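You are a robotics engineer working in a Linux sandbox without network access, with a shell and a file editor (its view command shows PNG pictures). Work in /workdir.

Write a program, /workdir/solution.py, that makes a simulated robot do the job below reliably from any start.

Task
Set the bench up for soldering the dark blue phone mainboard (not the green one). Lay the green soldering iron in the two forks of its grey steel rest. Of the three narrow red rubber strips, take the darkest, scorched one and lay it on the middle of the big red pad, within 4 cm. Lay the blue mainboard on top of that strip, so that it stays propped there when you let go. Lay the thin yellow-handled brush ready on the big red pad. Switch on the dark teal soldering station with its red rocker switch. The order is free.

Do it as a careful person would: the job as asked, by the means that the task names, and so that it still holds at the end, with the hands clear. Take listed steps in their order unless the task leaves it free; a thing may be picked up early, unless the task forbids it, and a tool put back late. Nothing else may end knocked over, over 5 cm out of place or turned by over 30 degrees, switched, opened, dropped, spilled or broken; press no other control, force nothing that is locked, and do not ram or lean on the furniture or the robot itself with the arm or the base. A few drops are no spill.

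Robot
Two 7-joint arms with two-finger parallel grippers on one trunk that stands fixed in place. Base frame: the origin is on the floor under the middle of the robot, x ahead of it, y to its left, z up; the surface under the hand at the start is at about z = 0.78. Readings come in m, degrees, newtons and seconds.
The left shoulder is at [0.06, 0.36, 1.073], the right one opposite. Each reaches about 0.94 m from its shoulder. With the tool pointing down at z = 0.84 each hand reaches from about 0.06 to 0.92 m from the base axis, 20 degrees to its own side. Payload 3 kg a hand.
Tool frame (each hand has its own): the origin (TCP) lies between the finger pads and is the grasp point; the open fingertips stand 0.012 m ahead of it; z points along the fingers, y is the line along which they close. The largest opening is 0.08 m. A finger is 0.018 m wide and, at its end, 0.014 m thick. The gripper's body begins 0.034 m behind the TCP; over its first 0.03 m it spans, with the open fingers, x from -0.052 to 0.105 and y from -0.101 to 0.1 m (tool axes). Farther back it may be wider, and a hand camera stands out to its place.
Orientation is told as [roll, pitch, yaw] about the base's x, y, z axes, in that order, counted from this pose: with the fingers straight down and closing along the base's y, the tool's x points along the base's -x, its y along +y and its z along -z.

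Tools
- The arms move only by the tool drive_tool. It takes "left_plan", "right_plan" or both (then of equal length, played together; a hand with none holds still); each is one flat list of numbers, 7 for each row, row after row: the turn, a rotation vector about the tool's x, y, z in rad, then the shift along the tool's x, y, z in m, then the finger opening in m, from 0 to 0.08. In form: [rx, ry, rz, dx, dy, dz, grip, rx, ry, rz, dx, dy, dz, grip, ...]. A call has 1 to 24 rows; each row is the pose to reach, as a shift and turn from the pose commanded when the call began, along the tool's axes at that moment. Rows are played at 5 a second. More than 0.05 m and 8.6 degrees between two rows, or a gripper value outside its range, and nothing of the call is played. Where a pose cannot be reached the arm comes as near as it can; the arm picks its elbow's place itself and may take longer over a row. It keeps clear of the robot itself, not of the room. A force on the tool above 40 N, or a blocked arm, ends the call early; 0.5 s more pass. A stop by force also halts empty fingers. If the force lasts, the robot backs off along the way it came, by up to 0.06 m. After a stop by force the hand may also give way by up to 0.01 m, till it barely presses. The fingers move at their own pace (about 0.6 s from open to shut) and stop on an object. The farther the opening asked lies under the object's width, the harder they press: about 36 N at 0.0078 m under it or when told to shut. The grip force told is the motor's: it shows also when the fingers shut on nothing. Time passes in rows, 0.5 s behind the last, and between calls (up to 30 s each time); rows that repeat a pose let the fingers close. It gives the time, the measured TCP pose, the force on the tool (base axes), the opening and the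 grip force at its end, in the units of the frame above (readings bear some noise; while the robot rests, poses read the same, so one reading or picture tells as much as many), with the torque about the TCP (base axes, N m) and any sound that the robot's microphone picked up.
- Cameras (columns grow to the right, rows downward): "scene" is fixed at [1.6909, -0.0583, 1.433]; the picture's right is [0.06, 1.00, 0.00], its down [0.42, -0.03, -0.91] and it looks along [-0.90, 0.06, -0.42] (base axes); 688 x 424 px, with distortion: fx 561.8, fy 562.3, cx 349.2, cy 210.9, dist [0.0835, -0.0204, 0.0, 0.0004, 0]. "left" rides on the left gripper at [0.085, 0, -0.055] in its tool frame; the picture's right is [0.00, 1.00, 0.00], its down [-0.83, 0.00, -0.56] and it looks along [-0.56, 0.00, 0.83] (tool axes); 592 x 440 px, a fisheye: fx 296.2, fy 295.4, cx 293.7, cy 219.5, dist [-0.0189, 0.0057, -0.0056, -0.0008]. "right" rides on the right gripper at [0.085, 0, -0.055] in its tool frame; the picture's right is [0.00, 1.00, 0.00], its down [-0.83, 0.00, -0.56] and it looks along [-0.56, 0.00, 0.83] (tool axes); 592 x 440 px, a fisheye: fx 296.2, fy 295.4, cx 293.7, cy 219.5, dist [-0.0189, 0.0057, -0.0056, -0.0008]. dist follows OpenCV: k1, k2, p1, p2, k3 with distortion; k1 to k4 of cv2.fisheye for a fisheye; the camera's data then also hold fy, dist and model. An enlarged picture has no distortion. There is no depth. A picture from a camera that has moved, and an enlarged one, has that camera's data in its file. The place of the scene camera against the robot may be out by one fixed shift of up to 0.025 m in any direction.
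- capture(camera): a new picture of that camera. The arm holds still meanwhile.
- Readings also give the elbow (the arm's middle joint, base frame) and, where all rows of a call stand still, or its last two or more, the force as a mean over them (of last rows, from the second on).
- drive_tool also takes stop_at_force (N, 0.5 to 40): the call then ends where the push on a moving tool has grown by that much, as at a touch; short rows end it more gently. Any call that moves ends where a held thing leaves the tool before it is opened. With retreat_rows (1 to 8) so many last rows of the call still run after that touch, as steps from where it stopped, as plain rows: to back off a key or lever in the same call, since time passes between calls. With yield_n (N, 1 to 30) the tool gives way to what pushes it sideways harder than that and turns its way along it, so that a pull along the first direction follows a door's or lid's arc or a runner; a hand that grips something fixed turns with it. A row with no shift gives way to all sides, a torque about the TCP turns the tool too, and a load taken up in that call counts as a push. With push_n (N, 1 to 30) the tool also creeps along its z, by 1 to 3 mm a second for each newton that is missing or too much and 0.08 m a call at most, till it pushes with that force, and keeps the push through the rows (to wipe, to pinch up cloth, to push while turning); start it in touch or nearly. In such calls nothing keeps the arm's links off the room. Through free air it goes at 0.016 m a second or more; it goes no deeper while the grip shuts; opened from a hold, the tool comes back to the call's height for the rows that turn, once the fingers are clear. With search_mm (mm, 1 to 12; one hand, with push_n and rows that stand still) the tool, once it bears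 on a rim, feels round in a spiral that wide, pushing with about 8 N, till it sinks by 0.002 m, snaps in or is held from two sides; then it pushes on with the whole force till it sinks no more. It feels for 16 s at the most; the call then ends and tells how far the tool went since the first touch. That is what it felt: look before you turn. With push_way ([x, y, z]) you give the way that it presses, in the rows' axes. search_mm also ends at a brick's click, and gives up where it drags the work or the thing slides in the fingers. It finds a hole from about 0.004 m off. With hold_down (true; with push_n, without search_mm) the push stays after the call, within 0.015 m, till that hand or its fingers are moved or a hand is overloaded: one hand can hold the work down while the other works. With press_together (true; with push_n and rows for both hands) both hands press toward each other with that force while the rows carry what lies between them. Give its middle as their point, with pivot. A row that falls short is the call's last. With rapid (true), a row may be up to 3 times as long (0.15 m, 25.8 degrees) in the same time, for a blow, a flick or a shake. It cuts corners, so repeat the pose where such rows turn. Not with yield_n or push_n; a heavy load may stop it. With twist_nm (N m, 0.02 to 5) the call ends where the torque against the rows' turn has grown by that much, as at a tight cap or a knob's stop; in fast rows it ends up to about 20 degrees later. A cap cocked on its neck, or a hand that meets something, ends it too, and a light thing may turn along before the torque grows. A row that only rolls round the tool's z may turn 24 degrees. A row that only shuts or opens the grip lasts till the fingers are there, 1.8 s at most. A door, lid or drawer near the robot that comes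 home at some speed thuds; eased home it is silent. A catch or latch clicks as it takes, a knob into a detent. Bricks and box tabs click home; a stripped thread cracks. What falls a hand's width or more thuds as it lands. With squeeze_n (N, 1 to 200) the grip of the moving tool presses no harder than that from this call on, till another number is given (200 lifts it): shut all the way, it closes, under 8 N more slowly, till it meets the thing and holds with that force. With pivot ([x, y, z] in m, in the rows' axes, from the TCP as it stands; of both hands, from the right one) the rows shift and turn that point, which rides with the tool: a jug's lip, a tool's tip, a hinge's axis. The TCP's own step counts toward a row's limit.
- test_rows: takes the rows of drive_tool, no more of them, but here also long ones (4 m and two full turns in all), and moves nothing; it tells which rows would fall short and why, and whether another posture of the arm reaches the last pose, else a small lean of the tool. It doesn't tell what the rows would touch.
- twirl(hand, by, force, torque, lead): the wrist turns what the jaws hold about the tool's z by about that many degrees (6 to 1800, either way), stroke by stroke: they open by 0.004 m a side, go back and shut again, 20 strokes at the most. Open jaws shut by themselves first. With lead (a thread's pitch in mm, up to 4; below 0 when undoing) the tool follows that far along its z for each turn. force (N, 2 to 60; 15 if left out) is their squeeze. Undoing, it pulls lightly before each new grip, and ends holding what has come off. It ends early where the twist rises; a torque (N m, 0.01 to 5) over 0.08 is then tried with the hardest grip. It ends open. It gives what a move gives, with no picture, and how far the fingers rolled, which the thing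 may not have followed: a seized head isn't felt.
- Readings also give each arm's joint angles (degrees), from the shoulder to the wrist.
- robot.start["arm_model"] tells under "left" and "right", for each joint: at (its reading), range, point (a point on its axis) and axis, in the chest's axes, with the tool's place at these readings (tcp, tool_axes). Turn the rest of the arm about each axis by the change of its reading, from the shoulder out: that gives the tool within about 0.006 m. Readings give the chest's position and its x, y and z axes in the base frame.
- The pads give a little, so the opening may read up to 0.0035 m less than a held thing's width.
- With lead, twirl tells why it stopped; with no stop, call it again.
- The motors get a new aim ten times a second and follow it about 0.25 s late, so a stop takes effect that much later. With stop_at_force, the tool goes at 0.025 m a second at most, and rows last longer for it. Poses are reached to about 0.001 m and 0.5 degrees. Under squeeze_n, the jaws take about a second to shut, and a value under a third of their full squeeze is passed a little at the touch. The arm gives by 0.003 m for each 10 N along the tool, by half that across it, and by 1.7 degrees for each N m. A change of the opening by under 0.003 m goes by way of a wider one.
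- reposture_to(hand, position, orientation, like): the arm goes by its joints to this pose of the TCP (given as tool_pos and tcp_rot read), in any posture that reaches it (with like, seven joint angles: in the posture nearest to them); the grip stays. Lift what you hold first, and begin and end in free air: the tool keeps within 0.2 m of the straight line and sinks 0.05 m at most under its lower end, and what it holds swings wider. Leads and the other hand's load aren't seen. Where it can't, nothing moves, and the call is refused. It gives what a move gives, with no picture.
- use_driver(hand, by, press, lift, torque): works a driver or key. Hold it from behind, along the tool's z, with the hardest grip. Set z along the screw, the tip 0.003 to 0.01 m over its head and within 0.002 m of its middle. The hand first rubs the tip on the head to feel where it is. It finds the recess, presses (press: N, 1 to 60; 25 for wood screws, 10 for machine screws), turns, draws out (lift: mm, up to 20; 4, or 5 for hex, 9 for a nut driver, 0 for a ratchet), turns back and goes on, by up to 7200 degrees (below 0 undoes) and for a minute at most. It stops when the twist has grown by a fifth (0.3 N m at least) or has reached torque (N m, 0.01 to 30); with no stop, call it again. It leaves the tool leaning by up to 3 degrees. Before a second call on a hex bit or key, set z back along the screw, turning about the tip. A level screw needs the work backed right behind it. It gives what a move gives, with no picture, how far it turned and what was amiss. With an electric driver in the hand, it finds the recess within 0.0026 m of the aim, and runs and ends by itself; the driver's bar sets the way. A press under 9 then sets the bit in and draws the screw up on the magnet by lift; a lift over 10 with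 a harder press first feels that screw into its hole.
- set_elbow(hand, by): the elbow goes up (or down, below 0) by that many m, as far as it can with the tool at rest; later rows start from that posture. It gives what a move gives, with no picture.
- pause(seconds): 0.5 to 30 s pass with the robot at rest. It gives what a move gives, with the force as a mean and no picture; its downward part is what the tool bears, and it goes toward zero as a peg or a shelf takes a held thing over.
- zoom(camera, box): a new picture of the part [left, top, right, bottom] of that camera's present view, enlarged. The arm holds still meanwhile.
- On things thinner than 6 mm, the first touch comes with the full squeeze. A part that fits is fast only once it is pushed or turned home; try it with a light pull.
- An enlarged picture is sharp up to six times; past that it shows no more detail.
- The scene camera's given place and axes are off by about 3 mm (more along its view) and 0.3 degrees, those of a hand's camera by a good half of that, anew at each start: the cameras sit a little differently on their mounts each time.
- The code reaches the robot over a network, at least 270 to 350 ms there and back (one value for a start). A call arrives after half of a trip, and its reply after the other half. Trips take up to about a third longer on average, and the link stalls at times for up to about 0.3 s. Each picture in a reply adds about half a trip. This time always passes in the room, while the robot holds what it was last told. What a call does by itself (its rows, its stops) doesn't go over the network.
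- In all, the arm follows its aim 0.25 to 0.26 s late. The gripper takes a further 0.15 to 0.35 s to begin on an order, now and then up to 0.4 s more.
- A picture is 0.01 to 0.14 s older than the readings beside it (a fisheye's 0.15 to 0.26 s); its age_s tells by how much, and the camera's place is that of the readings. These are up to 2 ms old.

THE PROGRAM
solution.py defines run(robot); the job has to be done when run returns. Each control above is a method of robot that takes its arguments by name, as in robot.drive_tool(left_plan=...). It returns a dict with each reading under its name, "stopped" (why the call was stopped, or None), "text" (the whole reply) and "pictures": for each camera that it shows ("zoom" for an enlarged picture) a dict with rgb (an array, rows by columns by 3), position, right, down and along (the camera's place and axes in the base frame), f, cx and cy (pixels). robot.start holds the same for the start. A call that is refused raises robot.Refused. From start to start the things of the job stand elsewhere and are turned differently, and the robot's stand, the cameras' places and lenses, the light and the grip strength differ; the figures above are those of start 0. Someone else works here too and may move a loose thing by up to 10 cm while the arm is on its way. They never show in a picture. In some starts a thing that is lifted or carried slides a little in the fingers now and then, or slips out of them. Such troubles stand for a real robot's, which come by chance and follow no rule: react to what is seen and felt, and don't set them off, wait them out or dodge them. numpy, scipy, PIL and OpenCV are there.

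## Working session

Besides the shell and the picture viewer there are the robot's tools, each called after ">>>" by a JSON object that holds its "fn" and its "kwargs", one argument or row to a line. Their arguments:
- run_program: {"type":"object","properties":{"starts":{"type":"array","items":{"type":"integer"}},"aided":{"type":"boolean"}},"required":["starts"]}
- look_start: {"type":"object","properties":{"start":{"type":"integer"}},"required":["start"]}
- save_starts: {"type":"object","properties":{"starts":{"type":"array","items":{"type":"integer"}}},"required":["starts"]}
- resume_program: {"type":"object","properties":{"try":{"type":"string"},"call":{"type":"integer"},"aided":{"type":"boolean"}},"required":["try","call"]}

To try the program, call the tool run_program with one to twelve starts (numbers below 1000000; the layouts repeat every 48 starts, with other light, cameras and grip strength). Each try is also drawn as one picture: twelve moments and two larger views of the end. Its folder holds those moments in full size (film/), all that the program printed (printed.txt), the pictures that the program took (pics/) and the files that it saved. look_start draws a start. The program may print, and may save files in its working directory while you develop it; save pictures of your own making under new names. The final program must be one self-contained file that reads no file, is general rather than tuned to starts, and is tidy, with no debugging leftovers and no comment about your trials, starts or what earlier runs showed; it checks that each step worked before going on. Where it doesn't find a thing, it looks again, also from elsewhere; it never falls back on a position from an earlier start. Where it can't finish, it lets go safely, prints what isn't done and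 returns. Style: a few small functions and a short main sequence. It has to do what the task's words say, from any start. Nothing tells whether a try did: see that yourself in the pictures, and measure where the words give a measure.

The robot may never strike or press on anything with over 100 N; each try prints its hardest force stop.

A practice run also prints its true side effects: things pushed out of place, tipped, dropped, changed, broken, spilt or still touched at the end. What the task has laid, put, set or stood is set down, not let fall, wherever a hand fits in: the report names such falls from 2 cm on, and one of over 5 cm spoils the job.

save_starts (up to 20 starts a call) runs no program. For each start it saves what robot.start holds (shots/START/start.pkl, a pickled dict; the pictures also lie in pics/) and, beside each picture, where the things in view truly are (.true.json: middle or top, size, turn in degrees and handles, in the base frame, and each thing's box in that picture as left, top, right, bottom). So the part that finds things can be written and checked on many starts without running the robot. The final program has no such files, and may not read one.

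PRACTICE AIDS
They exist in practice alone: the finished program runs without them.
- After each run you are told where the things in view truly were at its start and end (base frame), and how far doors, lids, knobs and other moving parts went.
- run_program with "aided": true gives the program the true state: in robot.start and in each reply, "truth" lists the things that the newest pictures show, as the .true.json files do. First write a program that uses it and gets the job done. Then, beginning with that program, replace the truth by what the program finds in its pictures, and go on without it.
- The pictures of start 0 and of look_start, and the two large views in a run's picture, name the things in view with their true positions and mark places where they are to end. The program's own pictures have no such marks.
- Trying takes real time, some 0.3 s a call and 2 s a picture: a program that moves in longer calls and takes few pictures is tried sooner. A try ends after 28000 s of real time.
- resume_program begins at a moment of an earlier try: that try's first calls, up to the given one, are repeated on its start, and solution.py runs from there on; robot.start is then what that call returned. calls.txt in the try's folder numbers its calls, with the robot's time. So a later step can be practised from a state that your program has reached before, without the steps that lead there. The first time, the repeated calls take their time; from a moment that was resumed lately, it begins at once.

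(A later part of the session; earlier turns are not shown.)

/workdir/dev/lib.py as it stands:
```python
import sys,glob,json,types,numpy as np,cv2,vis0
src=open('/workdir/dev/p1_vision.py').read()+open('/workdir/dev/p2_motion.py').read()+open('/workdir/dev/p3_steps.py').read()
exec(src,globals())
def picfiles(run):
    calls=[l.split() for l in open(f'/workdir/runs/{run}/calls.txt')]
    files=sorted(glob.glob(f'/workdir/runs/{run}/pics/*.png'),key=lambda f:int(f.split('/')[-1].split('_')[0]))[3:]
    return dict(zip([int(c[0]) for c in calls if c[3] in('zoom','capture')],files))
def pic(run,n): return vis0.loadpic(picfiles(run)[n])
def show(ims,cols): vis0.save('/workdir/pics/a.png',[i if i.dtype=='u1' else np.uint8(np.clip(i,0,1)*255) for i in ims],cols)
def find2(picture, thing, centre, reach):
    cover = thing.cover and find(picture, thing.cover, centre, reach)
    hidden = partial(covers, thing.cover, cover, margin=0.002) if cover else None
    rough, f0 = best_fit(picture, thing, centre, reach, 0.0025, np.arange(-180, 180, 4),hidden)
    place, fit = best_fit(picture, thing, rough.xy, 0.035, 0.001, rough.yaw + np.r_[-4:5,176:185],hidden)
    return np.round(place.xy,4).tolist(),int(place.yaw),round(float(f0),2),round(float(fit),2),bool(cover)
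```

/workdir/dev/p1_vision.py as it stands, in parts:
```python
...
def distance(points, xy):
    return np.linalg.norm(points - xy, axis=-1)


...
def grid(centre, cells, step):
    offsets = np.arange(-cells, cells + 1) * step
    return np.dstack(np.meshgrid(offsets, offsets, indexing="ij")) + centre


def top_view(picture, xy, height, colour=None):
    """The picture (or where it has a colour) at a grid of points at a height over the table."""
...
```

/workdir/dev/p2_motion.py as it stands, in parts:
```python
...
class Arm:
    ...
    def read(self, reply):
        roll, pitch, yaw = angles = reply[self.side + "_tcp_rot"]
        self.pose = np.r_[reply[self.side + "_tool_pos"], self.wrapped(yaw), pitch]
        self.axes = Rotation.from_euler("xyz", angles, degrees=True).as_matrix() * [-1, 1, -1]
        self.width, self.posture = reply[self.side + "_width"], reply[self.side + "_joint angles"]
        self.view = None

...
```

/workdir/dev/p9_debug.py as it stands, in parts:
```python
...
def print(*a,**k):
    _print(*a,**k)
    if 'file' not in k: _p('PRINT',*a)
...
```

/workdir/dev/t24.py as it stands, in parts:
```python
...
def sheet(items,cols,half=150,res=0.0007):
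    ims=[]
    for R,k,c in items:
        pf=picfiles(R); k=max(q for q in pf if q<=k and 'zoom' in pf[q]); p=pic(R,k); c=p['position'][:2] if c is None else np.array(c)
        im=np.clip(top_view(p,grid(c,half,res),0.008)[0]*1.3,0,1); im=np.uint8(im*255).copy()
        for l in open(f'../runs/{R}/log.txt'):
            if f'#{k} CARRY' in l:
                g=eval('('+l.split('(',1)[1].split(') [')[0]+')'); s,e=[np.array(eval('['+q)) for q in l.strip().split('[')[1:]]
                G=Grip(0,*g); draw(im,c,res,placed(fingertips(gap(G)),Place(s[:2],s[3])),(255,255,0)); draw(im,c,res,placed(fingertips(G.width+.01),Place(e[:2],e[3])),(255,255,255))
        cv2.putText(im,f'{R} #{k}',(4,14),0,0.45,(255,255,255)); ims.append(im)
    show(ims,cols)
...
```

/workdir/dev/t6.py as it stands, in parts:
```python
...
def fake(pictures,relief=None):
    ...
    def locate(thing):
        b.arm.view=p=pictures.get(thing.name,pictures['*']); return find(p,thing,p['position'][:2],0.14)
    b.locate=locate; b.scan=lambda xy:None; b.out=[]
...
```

View /workdir/pics/a.png

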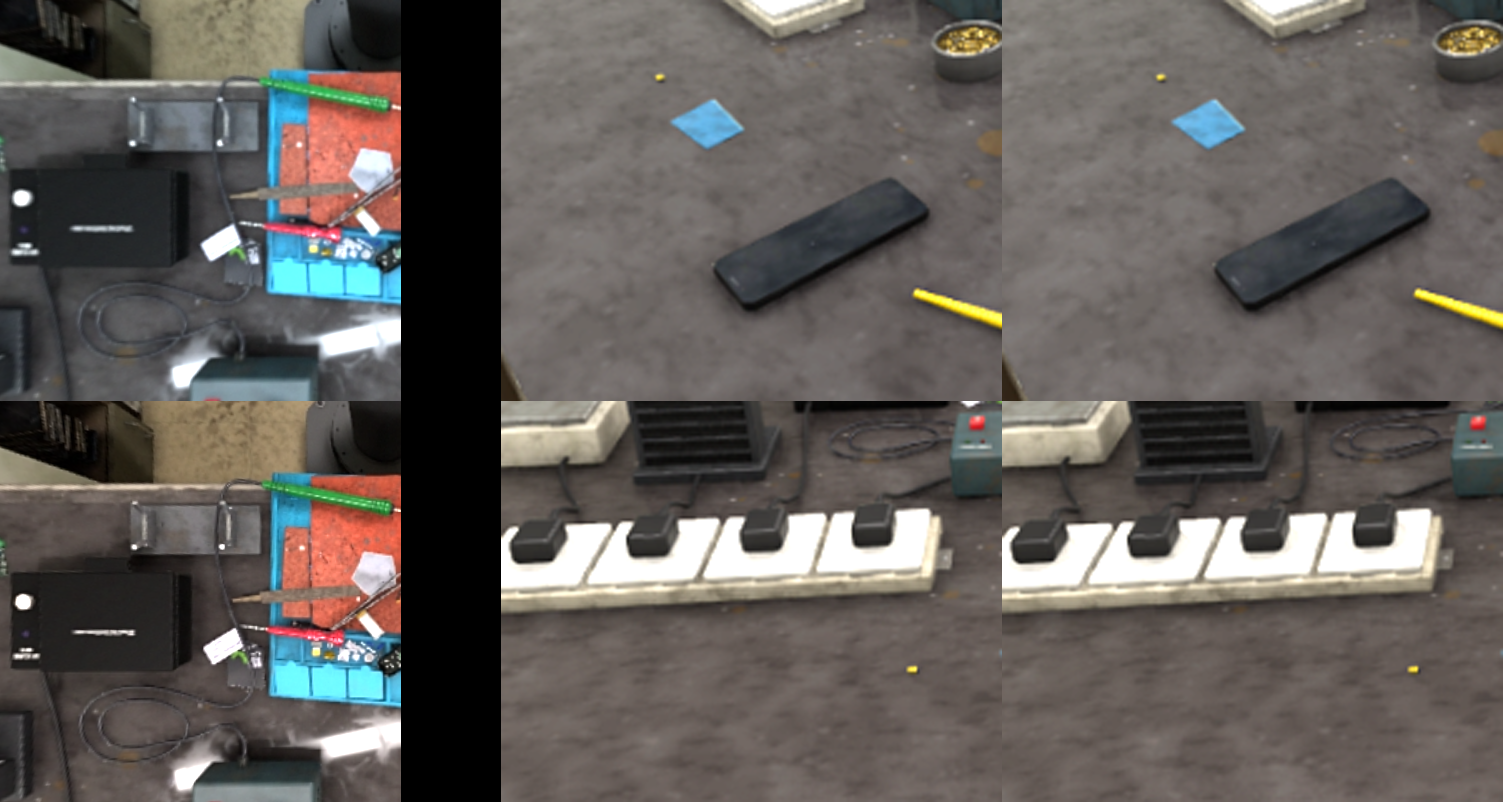

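```bash
cd /workdir/dev && cat > t25.py <<'E'
from t6 import *
import sys
ims=[]
for R in sys.argv[1:]:
    pf=picfiles(R); L=open(f'../runs/{R}/log.txt').read().split('\n'); l=[l for l in L if 'CARRY' in l and 'iron' in l][0]; k0=int(l.split()[1][1:])
    goal=eval('['+l.split('[')[-1]); rest=[eval(q.split('zoom ')[1].split(']')[0]+']') for q in L if "iron's rest zoom" in q][0]; c=np.array(rest)+[0.09,-0.02]
    wide=[k for k in pf if 'zoom' not in pf[k] and k>k0]; ks=[k for k in wide if distance(pic(R,k)['position'][:2],c)<0.3]
    k=ks[0] if ks else [k for k in pf if k>k0][0]
    im=np.uint8(np.clip(top_view(pic(R,k),grid(c,150,0.001),0.003)[0]*1.7,0,1)*255).copy(); cv2.putText(im,f'{R} #{k}',(4,14),0,0.45,(255,255,0)); ims.append(im)
show(ims,4)
E
python t25.py 021_start{2,3,4,6,7,8,12,14} 018_start{9,10} 022_start{0,48}; cp ../pics/a.png ../pics/b.png
```

```text
(no output)
```

View /workdir/pics/b.png

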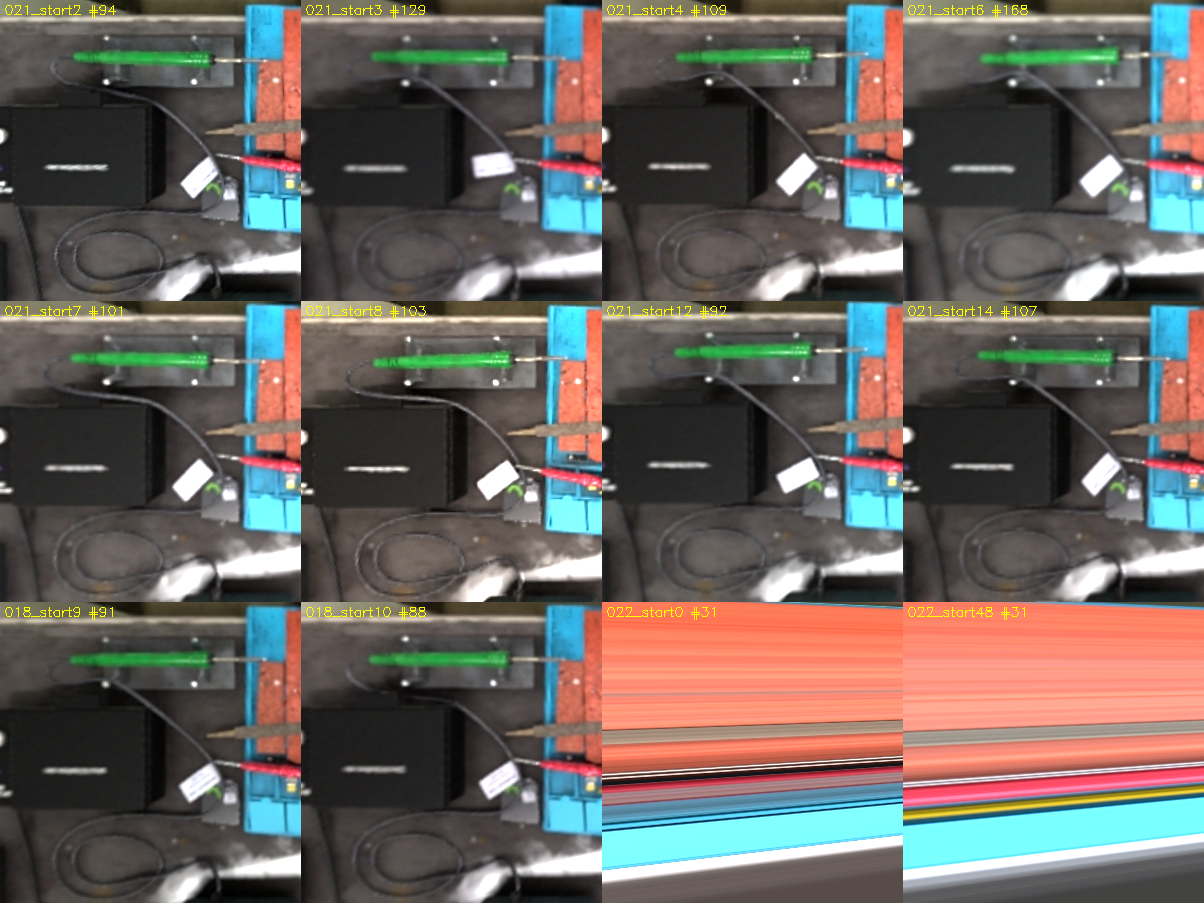

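```bash
cd /workdir/dev && cat > t26.py <<'E'
from t6 import *
R='022_start48'; fs=sorted(glob.glob(f'../runs/{R}/film/*.png')); print([f.split('/')[-1] for f in fs])
ims=[cv2.resize(np.uint8(np.clip(cv2.imread(f)[...,::-1][70:170,170:330]*1.5,0,255)),None,fx=2.4,fy=2.4,interpolation=cv2.INTER_CUBIC) for f in (fs[0],fs[2],fs[3],fs[5],fs[8],fs[-1])]
show(ims,3)
E
python t26.py; grep -l "warranty" ../runs/*/printed.txt; cat ../runs/022_start48/log.txt | sed -n '/#17 CARRY/,/#28/p' | cut -c1-140
```

```text
['00_0s.png', '01_45s.png', '02_75s.png', '03_98s.png', '04_129s.png', '05_162s.png', '06_194s.png', '07_244s.png', '08_305s.png', '09_380s.png', '10_482s.png', '11_566s.png']
../runs/003_start0/printed.txt
  49.2 #17 CARRY left soldering iron 0.35 ((0.0, 0.0), 0, 0, 0, 0.0, 0.012) [0.318, -0.061, 0.8, -101.0, 0.0] [0.346, -0.206, 0.816, -91.0, 
  57.4 #19   at left [0.32, -0.06, 0.83, -100.9, -0.4] [32.0, 18.0, 24.0, 138.0, -17.0, 25.0, -30.0]
  61.4 #21 touch [0.3176, -0.0616, 0.8002, -101.0, 0.3] off [0.1, -0.6, 0.2]
  64.1 #22 jaws 0 0.0112
  65.5 #23 jaws 0 0.011
  69.2 #24   at left [0.35, -0.21, 0.84, -91.3, -0.3] [43.0, 35.0, 21.0, 108.0, -19.0, 40.0, -16.0]
  72.8 #26 touch [0.3462, -0.2057, 0.8164, -90.8, 0.1] off [0.2, 0.3, 0.4]
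  75.3 #28 jaws 0.021 0.0207
```

View /workdir/pics/a.png

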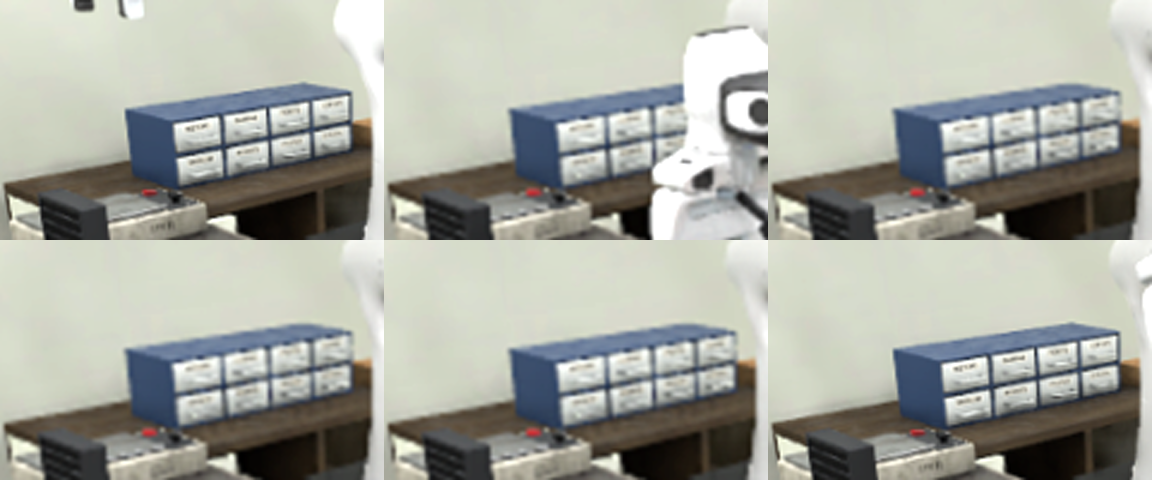

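```bash
cd /workdir && ls dev && wc -l dev/p*.py && cat dev/make.py
```

```text
base.py
brush.pkl
col.py
lib.py
make.py
mont.py
old
p1_vision.py
p2_motion.py
p3_steps.py
p9_debug.py
rel2.npy
rest.pkl
shp.py
st0.py
t1.py
t10.py
t11.py
t12.py
t13.py
t14.py
t15.py
t16.py
t17.py
t18.py
t19.py
t2.py
t20.py
t21.py
t22.py
t23.py
t24.py
t25.py
t26.py
t3.py
t4.py
t5.py
t6.py
t7.py
t8.py
t9.py
vis0.py
  290 dev/p1_vision.py
  224 dev/p2_motion.py
  372 dev/p3_steps.py
   59 dev/p9_debug.py
  945 total
import sys
parts=['p1_vision.py','p2_motion.py','p3_steps.py']+(['p9_debug.py'] if 'dbg' in sys.argv else [])
open('/workdir/solution.py','w').write(''.join(open('/workdir/dev/'+p).read() for p in parts))
```

```bash
cd /workdir && cat dev/p1_vision.py
```

```text
"""Set the bench up for soldering the blue mainboard.

The left hand carries the things and the right hand works the switch. Things are found by fitting
their outlines to top views from the hand cameras, and every step is checked in a new picture.
Lengths are in metres and angles in degrees, in the base frame unless said otherwise.
"""
from collections import namedtuple
from functools import lru_cache, partial
from itertools import product

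import cv2
import numpy as np
from scipy import ndimage
from scipy.spatial.transform import Rotation

TABLE = 0.78

Place = namedtuple("Place", "xy yaw")
Cue = namedtuple("Cue", "height outline colour", defaults=[None])  # no colour: edges count
Thing = namedtuple("Thing", "name cues cover", defaults=[None])  # the cover may lie on it


class Setback(Exception):
    """A move did not go as planned."""


class Impasse(Setback):
    """Trying again will not help."""


# ---------------------------------------------------------------- what the things look like

def box(length, width, x=0.0, y=0.0):
    return np.array([[-1, -1], [1, -1], [1, 1], [-1, 1]]) * [length / 2, width / 2] + [x, y]


def polygon(*millimetres):
    return np.reshape(millimetres, (-1, 2)) / 1000


def rod(*millimetres):
    """Outline of a round thing, from pairs of a position along it and the radius there."""
    side = polygon(*millimetres)
    return np.vstack([side, side[::-1] * [1, -1]])


def tint(hues, saturations, values=(0.12, 1)):
    def mask(rgb):
        hue, saturation, value = cv2.split(cv2.cvtColor(rgb, cv2.COLOR_RGB2HSV))
        return (((hue - hues[0]) % 360 <= hues[1] - hues[0])
                & (saturations[0] <= saturation) & (saturation <= saturations[1])
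                & (values[0] <= value) & (value <= values[1]))
    return mask


red = tint((-20, 22), (0.25, 1))
yellow = tint((40, 62), (0.4, 1), (0.35, 1))
green = tint((90, 165), (0.4, 1))
cyan = tint((180, 208), (0.4, 1), (0.3, 1))
blue = tint((195, 240), (0.35, 1))
teal = tint((90, 250), (0.02, 0.45), (0.12, 0.6))
grey = tint((0, 360), (0, 0.3), (0, 1))


def navy(rgb):
    return (rgb.max(axis=2) < 0.6) & ~red(rgb) & ~cyan(rgb) & ~green(rgb)


def scorched(rgb):
    """Above zero for rubber that is much darker than the rest in the picture, below for the rest."""
    rubber = red(rgb)
    glow = cv2.GaussianBlur(rgb[..., 0] - rgb[..., 2], None, 1)
    usual = np.percentile(glow[rubber], 70) if rubber.any() else 1
    return rubber * np.clip((0.8 - glow / usual) / 0.15, -1, 1)


def gleam(rgb):
    """Above zero for grey spots that are lighter than what lies round them."""
    light = np.log(rgb.mean(axis=2) + 0.03)
    return grey(rgb) * np.clip((light - cv2.GaussianBlur(light, None, 10)) / 0.6, 0, 1)


def coloured(height, outline, colour):
    return [Cue(height, outline), Cue(height, outline, colour)]


PAD = Thing("big red pad", coloured(0.008, polygon(
    -112, 84, 0, 80, 105, 72, 111, -73, 0, -78, -113, -82), red))
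BOARD = Thing("blue mainboard", coloured(0.010, polygon(
    -30, 21, 31, 20, 29, -16, 24, -21, -9, -20, -10, -13, -17, -13, -17, -18, -26, -18, -30, -13), navy)
    + [Cue(0.010, box(0.004, 0.008, -0.027, -0.013), cyan),
       Cue(0.010, box(0.010, 0.005, 0.023, -0.017), cyan),
       Cue(0.010, box(0.007, 0.005, -0.020, -0.0055), blue),
       Cue(0.010, box(0.007, 0.011, 0.0113, -0.016), grey)])
STRIP = Thing("scorched strip", coloured(0.012, box(0.098, 0.027), scorched), BOARD)
IRON = Thing("soldering iron", coloured(0.017, rod(-51, 7.5, -33, 7.5, -31, 6, 52, 5.5, 76, 3.5), green)
             + [Cue(0.012, rod(-100, 1.5, -56, 1.5))])
BRUSH = Thing("yellow brush", coloured(0.005, rod(-68, 2.4, 1, 4, 37, 2.7), yellow)
              + [Cue(0.004, rod(38, 2.6, 59, 2.6, 68, 0))])
FORKS = [(-0.04, 0.0), (0.04, 0.0)]
REST = Thing("iron's rest", 2 * [Cue(0.005, box(0.13, 0.05))]
             + [Cue(0.034, box(0.004, 0.004, x, prong), gleam) for x, _ in FORKS for prong in (-0.0205, 0.0205)])
SWITCH = Thing("station's switch", coloured(0.048, box(0.083, 0.108, 0.0135, 0.033), teal)
               + coloured(0.053, box(0.020, 0.013), red))


# ---------------------------------------------------------------- seeing

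def distance(points, xy):
    return np.linalg.norm(points - xy, axis=-1)


def placed(points, place):
    """Points of a thing's own frame, with the thing lying at the place."""
    cos, sin = np.cos(np.radians(place.yaw)), np.sin(np.radians(place.yaw))
    return np.asarray(points) @ np.array([[cos, sin], [-sin, cos]]) + place.xy


def relative(points, place):
    """Points of the base frame in the frame of a thing lying at the place."""
    return placed(np.asarray(points) - place.xy, Place(0, -place.yaw))


def project(picture, points):
    """Columns and rows of points in a hand camera's picture, and which of them it shows."""
    rays = np.asarray(points) - picture["position"]
    depth = np.maximum(rays @ picture["along"], 1e-6)
    x, y = rays @ picture["right"] / depth, rays @ picture["down"] / depth
    slope = np.maximum(np.hypot(x, y), 1e-9)
    shown = (y < 0.23) & (slope < 1.5)  # above the fingers and inside the lens
    if picture.get("model") == "fisheye":
        angle = np.arctan(slope)
        scale = angle * np.polyval([*picture["dist"][::-1], 1], angle ** 2) / slope
        x, y = x * scale, y * scale
    column = picture["cx"] + x * picture["f"]
    row = picture["cy"] + y * picture.get("fy", picture["f"])
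    rows, columns = picture["rgb"].shape[:2]
    shown &= (column >= 0) & (column <= columns - 1) & (row >= 0) & (row <= rows - 1)
    return np.float32(column), np.float32(row), shown


def grid(centre, cells, step):
    offsets = np.arange(-cells, cells + 1) * step
    return np.dstack(np.meshgrid(offsets, offsets, indexing="ij")) + centre


def top_view(picture, xy, height, colour=None):
    """The picture (or where it has a colour) at a grid of points at a height over the table."""
    column, row, shown = project(picture, np.dstack([xy, np.full(xy.shape[:2], TABLE + height)]))
    image = np.float32(picture["rgb"]) / 255
    if colour:
        image = np.float32(colour(cv2.GaussianBlur(image, None, 0.6)))
    stride = np.median(np.hypot(np.diff(column), np.diff(row)))
    image = cv2.GaussianBlur(image, None, np.clip(0.35 * stride, 0.3, 3))
    return cv2.remap(image, column, row, cv2.INTER_LINEAR, borderMode=cv2.BORDER_REPLICATE), shown


def evidence(picture, xy, cue):
    """Per grid point: the cue's colour, or else the direction of the edge as a doubled angle."""
    view, shown = top_view(picture, xy, cue.height, cue.colour)
    if cue.colour:
        return view * shown
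    logs, tensor = np.log(view + 0.03), 0
    for plane in (logs.mean(axis=2), logs[..., 0] - logs[..., 2]):
        dx, dy = np.gradient(plane)
        tensor = tensor + np.dstack([dx * dx - dy * dy, 2 * dx * dy, dx * dx + dy * dy])
    tensor = cv2.GaussianBlur(tensor, None, 1)
    return np.float32(tensor[..., :2] / (tensor[..., 2:] + 0.04 ** 2) * shown[..., None])


def area(outline, cells, step):
    """Mask of an outline on a grid round the origin."""
    corners = np.int32((outline[:, ::-1] / step + cells) * 16)
    return cv2.fillPoly(np.zeros((2 * cells + 1,) * 2, np.float32), [corners], 1, shift=4)


def stencil(cue, yaw, cells, step):
    """Weights on the evidence: colour inside the outline and not round it, or edges along it."""
    outline = placed(cue.outline, Place(0, yaw))
    if cue.colour:
        inside = area(outline, cells, step)
        rim = cv2.dilate(inside, np.ones((7, 7))) - inside
        return inside / inside.sum() - 0.4 * rim / rim.sum()
    sides = np.roll(outline, -1, axis=0) - outline
    counts = np.int32(np.hypot(*sides.T) / step * 2) + 1
    spots = np.repeat(sides / counts[:, None], counts, axis=0).cumsum(axis=0) + outline[0]
    angles = np.repeat(2 * np.arctan2(sides[:, 1], sides[:, 0]), counts)
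    weights = np.zeros((2 * cells + 1, 2 * cells + 1, 2), np.float32)
    np.add.at(weights, tuple(np.int32(np.rint(spots / step) + cells).T),
              -np.c_[np.cos(angles), np.sin(angles)] / len(spots))
    return weights


def cue_fits(picture, cue, centre, cells, step, yaws, hidden):
    """How well the cue fits at each yaw and grid point, judged by the part of it that is not hidden."""
    size = int(np.hypot(*cue.outline.T).max() / step) + 5
    xy = grid(centre, cells + size, step)
    image = np.atleast_3d(evidence(picture, xy, cue))
    stencils = [np.atleast_3d(stencil(cue, yaw, size, step)) for yaw in yaws]
    seen = np.ones(xy.shape[:2], np.float32) if hidden is None else np.float32(~hidden(xy))
    fits = np.array([cv2.matchTemplate(image * seen[..., None], weights, cv2.TM_CCORR) for weights in stencils])
    if hidden is not None:
        parts = (np.linalg.norm(weights, axis=2) for weights in stencils)
        fits /= np.clip([cv2.matchTemplate(seen, part / part.sum(), cv2.TM_CCORR) for part in parts], 0.4, 1)
    return fits.clip(0.01)


def best_fit(picture, thing, centre, reach, step, yaws, hidden):
    """The place within reach of the centre where all cues of the thing fit best, and how well."""
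    cells, fits = int(reach / step), 1
    for cue in thing.cues:
        fits = fits * cue_fits(picture, cue, centre, cells, step, yaws, hidden)
    turn, i, j = np.unravel_index(fits.argmax(), fits.shape)
    return Place(grid(centre, cells, step)[i, j], yaws[turn]), fits.max() ** (1 / len(thing.cues))


def find(picture, thing, centre, reach, good=0.5):
    """Where the picture shows the thing within reach of the centre, or None."""
    cover = thing.cover and find(picture, thing.cover, centre, reach)
    hidden = partial(covers, thing.cover, cover, margin=0.002) if cover else None
    rough, _ = best_fit(picture, thing, centre, reach, 0.0025, np.arange(-180, 180, 4), hidden)
    place, fit = best_fit(picture, thing, rough.xy, 0.035, 0.001, rough.yaw + np.r_[-4:5, 176:185], hidden)
    return place if fit > good else None


def covers(thing, place, xy, margin=0.0):
    """Which of the points lie within the length and width of the thing at the place."""
    outline, points = np.vstack([cue.outline for cue in thing.cues]), relative(xy, place)
    return np.all((points + margin >= outline.min(axis=0)) & (points - margin <= outline.max(axis=0)), -1)


class Ground:
    """Which points of a millimetre grid are taken, and how much room there is round the others."""

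    def __init__(self, xy, taken):
        self.xy, self.taken = xy, taken
        self.room = np.float32(ndimage.distance_transform_edt(~taken)) / 1000

    def plus(self, thing, place, margin=0.0):
        return Ground(self.xy, self.taken | covers(thing, place, self.xy, margin))

    def minus(self, thing, place, margin=0.003):
        return Ground(self.xy, self.taken & ~covers(thing, place, self.xy, margin))

    def on(self, thing, place, margin=-0.004):
        return Ground(self.xy, self.taken | ~covers(thing, place, self.xy, margin))

    def crowding(self, points):
        """A cost for each footprint (its points along the last axis but one): 0 free, 2 touching, 8 covered."""
        cells = np.int32((points - self.xy[0, 0]) * 1000 + 0.5).clip(0, len(self.xy) - 1)
        room = self.room[cells[..., 0], cells[..., 1]]
        least = room.min(axis=-1)
        return 1.5 * (1 - least / 0.005).clip(0) ** 2 + 0.5 * np.exp(-least / 0.012) + 6 * (room == 0).mean(axis=-1)


def outlined(view):
    """What has a long sharp outline, as things do and stains and shadows do not."""
    logs = np.log(view + 0.03)
    sharp = abs(cv2.GaussianBlur(logs, None, 0.7) - cv2.GaussianBlur(logs, None, 1.8)).max(axis=2) > 0.06
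    parts, _ = ndimage.label(ndimage.binary_closing(sharp, np.ones((3, 3))))
    return ndimage.binary_erosion(ndimage.binary_fill_holes((parts > 0) & (np.bincount(parts.ravel())[parts] > 90)))


def ground_in(picture, pad):
    """The ground that a close picture shows: all is taken that is not bare pad, mat or table."""
    xy = grid(picture["position"][:2], 200, 0.001)
    rubber, mat = (top_view(picture, xy, 0.007, colour)[0] > 0.6 for colour in (red, cyan))
    table = ~outlined(top_view(picture, xy, 0.005)[0])
    near = covers(PAD, pad, xy, 0.08)
    outline = cv2.findNonZero(cv2.erode(np.uint8((rubber | mat) & near), np.ones((5, 5))))
    on_mat = np.zeros(near.shape, np.uint8)
    if outline is not None:
        cv2.fillConvexPoly(on_mat, cv2.convexHull(outline), 1)
    inside, rim = covers(PAD, pad, xy, -0.008), covers(PAD, pad, xy, 0.002)
    seamless = cv2.morphologyEx(np.uint8(rubber & rim | mat), cv2.MORPH_CLOSE, np.ones((5, 5))) > 0
    return Ground(xy, ~np.select([inside, on_mat > 0, near], [rubber, seamless, True], table))


def stereo(first, second, step=0.00125):
    """Points above the table, from two wide pictures taken a little apart at one height."""
    baseline = (second["position"] - first["position"])[:2]
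    length = np.linalg.norm(baseline)
    frame = Place(first["position"][:2], np.degrees(np.arctan2(*baseline[::-1])) - 90)
    xy = placed(grid(0, 480, step), frame)
    (left, shown), (right, _) = top_view(first, xy, 0), top_view(second, xy, 0)
    matcher = cv2.StereoSGBM_create(-int(length / step), 112, 5, 600, 3600, 1, 0, 15, 150, 1)
    shift = matcher.compute(np.uint8(left * 255), np.uint8(right * 255)) / 16 * step
    good = shown & (shift > 0)
    ground = np.c_[xy[good], np.full(good.sum(), TABLE)]
    return ground + (first["position"] - ground) * (shift[good] / (length + shift[good]))[:, None]
```

```bash
cd /workdir && cat dev/p2_motion.py
```

```text
# ---------------------------------------------------------------- moving
# A pose is [x, y, z, yaw, pitch] of the TCP; the pitch is a lean about the line the fingers close on.

TIP = 0.012
CAMERA = np.array([0.085, 0, -0.055])
LOOK_PITCH = 20  # the camera looks straight down at a pitch of 34
OPEN = 0.08


def block(*spans):
    """Points that fill a block, given by its span along each axis."""
    return np.array(list(product(*(np.linspace(a, b, int((b - a) / 0.012) + 2) for a, b in spans))))


HAND = np.vstack([
    block((-0.022, 0.022), (-0.101, 0.101), (-0.05, -0.034)),
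    block((-0.028, 0.028), (-0.101, 0.101), (-0.10, -0.06)),
    block((-0.052, -0.03), (-0.017, 0.017), (-0.082, -0.046)),
    block((0.06, 0.11), (-0.016, 0.016), (-0.09, -0.05)),
    block((-0.044, 0.044), (-0.044, 0.088), (-0.155, -0.10)),
    block((-0.06, 0.06), (-0.06, 0.06), (-0.18, -0.155))])
WRIST = np.vstack([block((-0.035, 0.035), (-0.11, 0.04), (-0.058, -0.058)),  # in base axes
                   block((-0.058, 0.058), (-0.125, 0.058), (-0.03, -0.03))])


@lru_cache
def hand_shape(opening, down_to):
    """Points of the hand in the tool frame, with its fingers down to the given z."""
    return np.vstack([HAND, block((-0.009, 0.009), (-opening / 2 - 0.026, opening / 2 + 0.026), (-0.034, -0.02)),
                      block((-0.009, 0.009), (-opening / 2 - 0.016, opening / 2 + 0.016), (-0.02, down_to))])


@lru_cache
def axes(yaw, pitch):
    return Rotation.from_euler("yz", [pitch, yaw], degrees=True).as_matrix() * [-1, 1, -1]


def at_height(pose, z):
    return np.r_[pose[:2], z, pose[3:]]


def count_near(pose, others, reach, angle):
    return sum(distance((pose - other) / [reach, reach, 0.2, angle, angle], 0) < 1 for other in others)


def line(start, end, step):
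    """Poses from the start (left out) to the end, each within one row's reach of the last."""
    rows = max(np.linalg.norm((end - start)[:3]) / step, np.linalg.norm((end - start)[3:]) / 8, 1)
    return list(np.linspace(start, end, int(np.ceil(rows)) + 1)[1:])


class Relief:
    """How high the bench and the things on it stand, as far as they have been seen."""
    CORNER, STEP = np.array([0.0, -0.8]), 0.004

    def __init__(self):
        self.heights, self.widened = np.full((330, 430), TABLE), {}

    def cells(self, points):
        cells = np.int32((points[:, :2] - self.CORNER) / self.STEP)
        return tuple(cells.clip(0, np.subtract(self.heights.shape, 1)).T)

    def add(self, points):
        seen = np.zeros_like(self.heights)
        np.maximum.at(seen, self.cells(points), points[:, 2])
        self.heights, self.widened = np.maximum(self.heights, ndimage.median_filter(seen, 3)), {}

    def depth(self, points, margin):
        """How deep the points lie in the relief, when that is widened (or narrowed) by the margin."""
        if margin not in self.widened:
            spread = ndimage.maximum_filter if margin > 0 else ndimage.minimum_filter
            self.widened[margin] = spread(self.heights, 2 * round(abs(margin) / self.STEP) + 1)
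        return (self.widened[margin][self.cells(points)] - points[:, 2]).max()


class Arm:
    def __init__(self, robot, side, relief):
        self.robot, self.side, self.relief = robot, side, relief
        self.sign = 1 if side == "left" else -1
        self.shoulder = np.add(robot.start["chest position"], [0.06, 0.36 * self.sign, 0])
        self.mid_yaw, self.opening, self.camera_error, self.blocked = -75 * self.sign, OPEN, None, []
        self.read(robot.start)
        self.first_posture = self.posture

    def read(self, reply):
        roll, pitch, yaw = angles = reply[self.side + "_tcp_rot"]
        self.pose = np.r_[reply[self.side + "_tool_pos"], self.wrapped(yaw), pitch]
        self.axes = Rotation.from_euler("xyz", angles, degrees=True).as_matrix() * [-1, 1, -1]
        self.width, self.posture = reply[self.side + "_width"], reply[self.side + "_joint angles"]
        self.view = None

    def wrapped(self, yaw):
        return (yaw - self.mid_yaw + 180) % 360 - 180 + self.mid_yaw

    def joints(self, pose):
        """Where the last joint and the middle of the wrist are at the pose."""
        along = axes(*pose[3:])[:, 2]
        last = pose[:3] - 0.207 * along
        across = last - self.shoulder - along * ((last - self.shoulder) @ along)
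        return last, last - 0.088 * across / np.linalg.norm(across)

    def points(self, pose, shape):
        """Points of the wrist and of a shape that rides on the tool, at the pose."""
        return np.vstack([self.joints(pose)[1] + WRIST * [1, self.sign, 1], pose[:3] + shape @ axes(*pose[3:]).T])

    def overreach(self, pose):
        """Above zero where the arm would be stretched, cramped or twisted, or has fallen short before."""
        last, wrist = self.joints(pose)
        x, y, _ = last - self.shoulder
        twist = abs(pose[3] - np.degrees(np.arctan2(y, x)) + 45 * self.sign)
        return max(distance(wrist, self.shoulder) - 0.7, (0.32 - np.hypot(x, y)) / 10, (twist - 148) / 100,
                   0.24 - np.hypot(x, y + 0.72 * self.sign), 0.01 * count_near(pose, self.blocked, 0.06, 40))

    def drawn_in(self, pose):
        """The pose, brought towards the shoulder as far as the arm needs."""
        inward = np.r_[self.shoulder[:2] - pose[:2], 0, 0, 0]
        shifted = (pose + share * inward for share in np.arange(0, 0.5, 0.01))
        return next((near for near in shifted if not self.overreach(near)), pose)

    def row(self, pose):
        turn = Rotation.from_matrix(self.axes.T @ axes(*pose[3:])).as_rotvec()
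        return np.r_[turn, (pose - self.pose)[:3] @ self.axes, self.opening]

    def follow(self, poses, **options):
        """Drive through the poses; True if a touch that was asked for ended the move."""
        for first in range(0, len(poses), 20):
            options[self.side + "_plan"] = np.ravel([self.row(p) for p in poses[first:first + 20]]).tolist()
            reply = self.robot.drive_tool(**options)
            self.read(reply)
            if reply["stopped"] and "stop_at_force" in options and "left the tool" not in reply["stopped"]:
                return True
            if reply["stopped"]:
                raise Setback(reply["stopped"])
            if any("out of reach" in key for key in reply):
                self.blocked.append(self.pose)
                raise Setback("a pose is out of reach")
        return False

    def jaws(self, opening, **options):
        self.opening = min(opening, OPEN)
        self.follow([self.pose] * 3, **options)

    def lift(self, height):
        self.follow(line(self.pose, at_height(self.pose, self.pose[2] + height), 0.01))

    def travel(self, goal, load=np.empty((0, 3)), step=0.04):
        """Rise, pass over what stands between, and come down to the goal as far as it is clear."""
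        shape = np.vstack([hand_shape(self.width if len(load) else self.opening, TIP), load])
        level = max(self.pose[2], goal[2])
        across = line(at_height(self.pose, level), at_height(goal, level), step)
        way = np.array([self.pose, *map(self.drawn_in, across), goal])
        needed = [pose[2] + self.relief.depth(self.points(pose, shape), 0.016) + 0.012 for pose in way]
        way[:, 2] = np.maximum(ndimage.maximum_filter1d(needed, 3), way[:, 2])
        stops = [self.pose, *way, at_height(way[-1], max(goal[2], needed[-1]))]
        self.follow([pose for start, end in zip(stops, stops[1:]) for pose in line(start, end, step)]
                    + stops[-1:] * 2)

    def touch(self, pose, force=2):
        """Go down gently at the pose until something is felt."""
        for rise, step in ((0.02, 0.005), (-0.015, 0.003)):
            if self.follow(line(self.pose, at_height(pose, pose[2] + rise), step), stop_at_force=force):
                return
        raise Setback("nothing was felt under the hand")

    def grasp(self, squeeze):
        """Shut slowly, as the fingertips are dragging on the ground, and only then squeeze."""
        self.jaws(0, squeeze_n=7)
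        self.jaws(0, squeeze_n=squeeze)

    def let_go(self, opening):
        self.lift(0.0008)
        self.jaws(opening)
        self.lift(0.03)

    def get_clear(self):
        """Set down whatever is still held, and bring the hand and the elbow up."""
        if self.opening == 0 and self.width > 0.002:
            self.lift(0.001)
            self.follow(line(self.pose, at_height(self.pose, TABLE), 0.003), stop_at_force=2)
            self.lift(0.0008)
            self.jaws(self.width + 0.01)
        self.read(self.robot.set_elbow(hand=self.side, by=0.3))
        self.travel(self.drawn_in(at_height(self.pose, self.pose[2] + 0.03)))

    def look(self, xy, enlarged=True, yaws=None):
        """A picture from right above a point."""
        def pose_for(yaw):
            camera = np.r_[xy, TABLE + (0.31 if enlarged else 0.4)]
            return np.r_[camera - axes(yaw, LOOK_PITCH) @ CAMERA, yaw, LOOK_PITCH]

        if abs(self.posture[2]) > 60:  # the upper arm is winding up, or the elbow has swung out
            self.park()
        poses = map(pose_for, yaws or range(self.mid_yaw - 120, self.mid_yaw + 121, 15))
        easiest = min(poses, key=lambda pose: 1e4 * self.overreach(pose) + abs(pose[3] - self.pose[3]))
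        self.opening = OPEN
        self.travel(self.drawn_in(easiest))
        if enlarged:
            lens = self.robot.start["pictures"][self.side]
            below = int(lens["cx"]), max(int(lens["cy"] - lens["f"] * np.radians(34 - LOOK_PITCH)), 135)
            reply = self.robot.zoom(camera=self.side, box=[n + side for side in (-135, 135) for n in below])
        else:
            reply = self.robot.capture(camera=self.side)
        picture = dict(reply["pictures"]["zoom" if enlarged else self.side])
        if self.camera_error is not None:
            picture["position"] = picture["position"] - [*placed(self.camera_error, Place(0, self.pose[3])), 0]
        self.view = picture if enlarged else None
        return picture

    def calibrate(self, thing, xy):
        """Learn the camera's sideways error from how a thing seems to shift when the hand turns round."""
        yaws = sorted((self.mid_yaw - 90, self.mid_yaw + 90), key=lambda yaw: abs(yaw - self.pose[3]))
        first, second = (find(self.look(xy, yaws=[yaw]), thing, xy, 0.02) for yaw in yaws)
        if first and second and distance(second.xy, first.xy) < 0.015:
            self.camera_error, self.view = relative(second.xy, Place(first.xy, yaws[1])) / 2, None

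    def park(self):
        """Go high to the side, and take up the posture that the arm began in."""
        aside = [0.48, 0.5 * self.sign, TABLE + 0.42]
        self.travel(self.drawn_in(at_height(self.pose, aside[2])))
        self.read(self.robot.reposture_to(hand=self.side, position=aside, orientation=[0, 0, 0],
                                          like=list(self.first_posture)))
```

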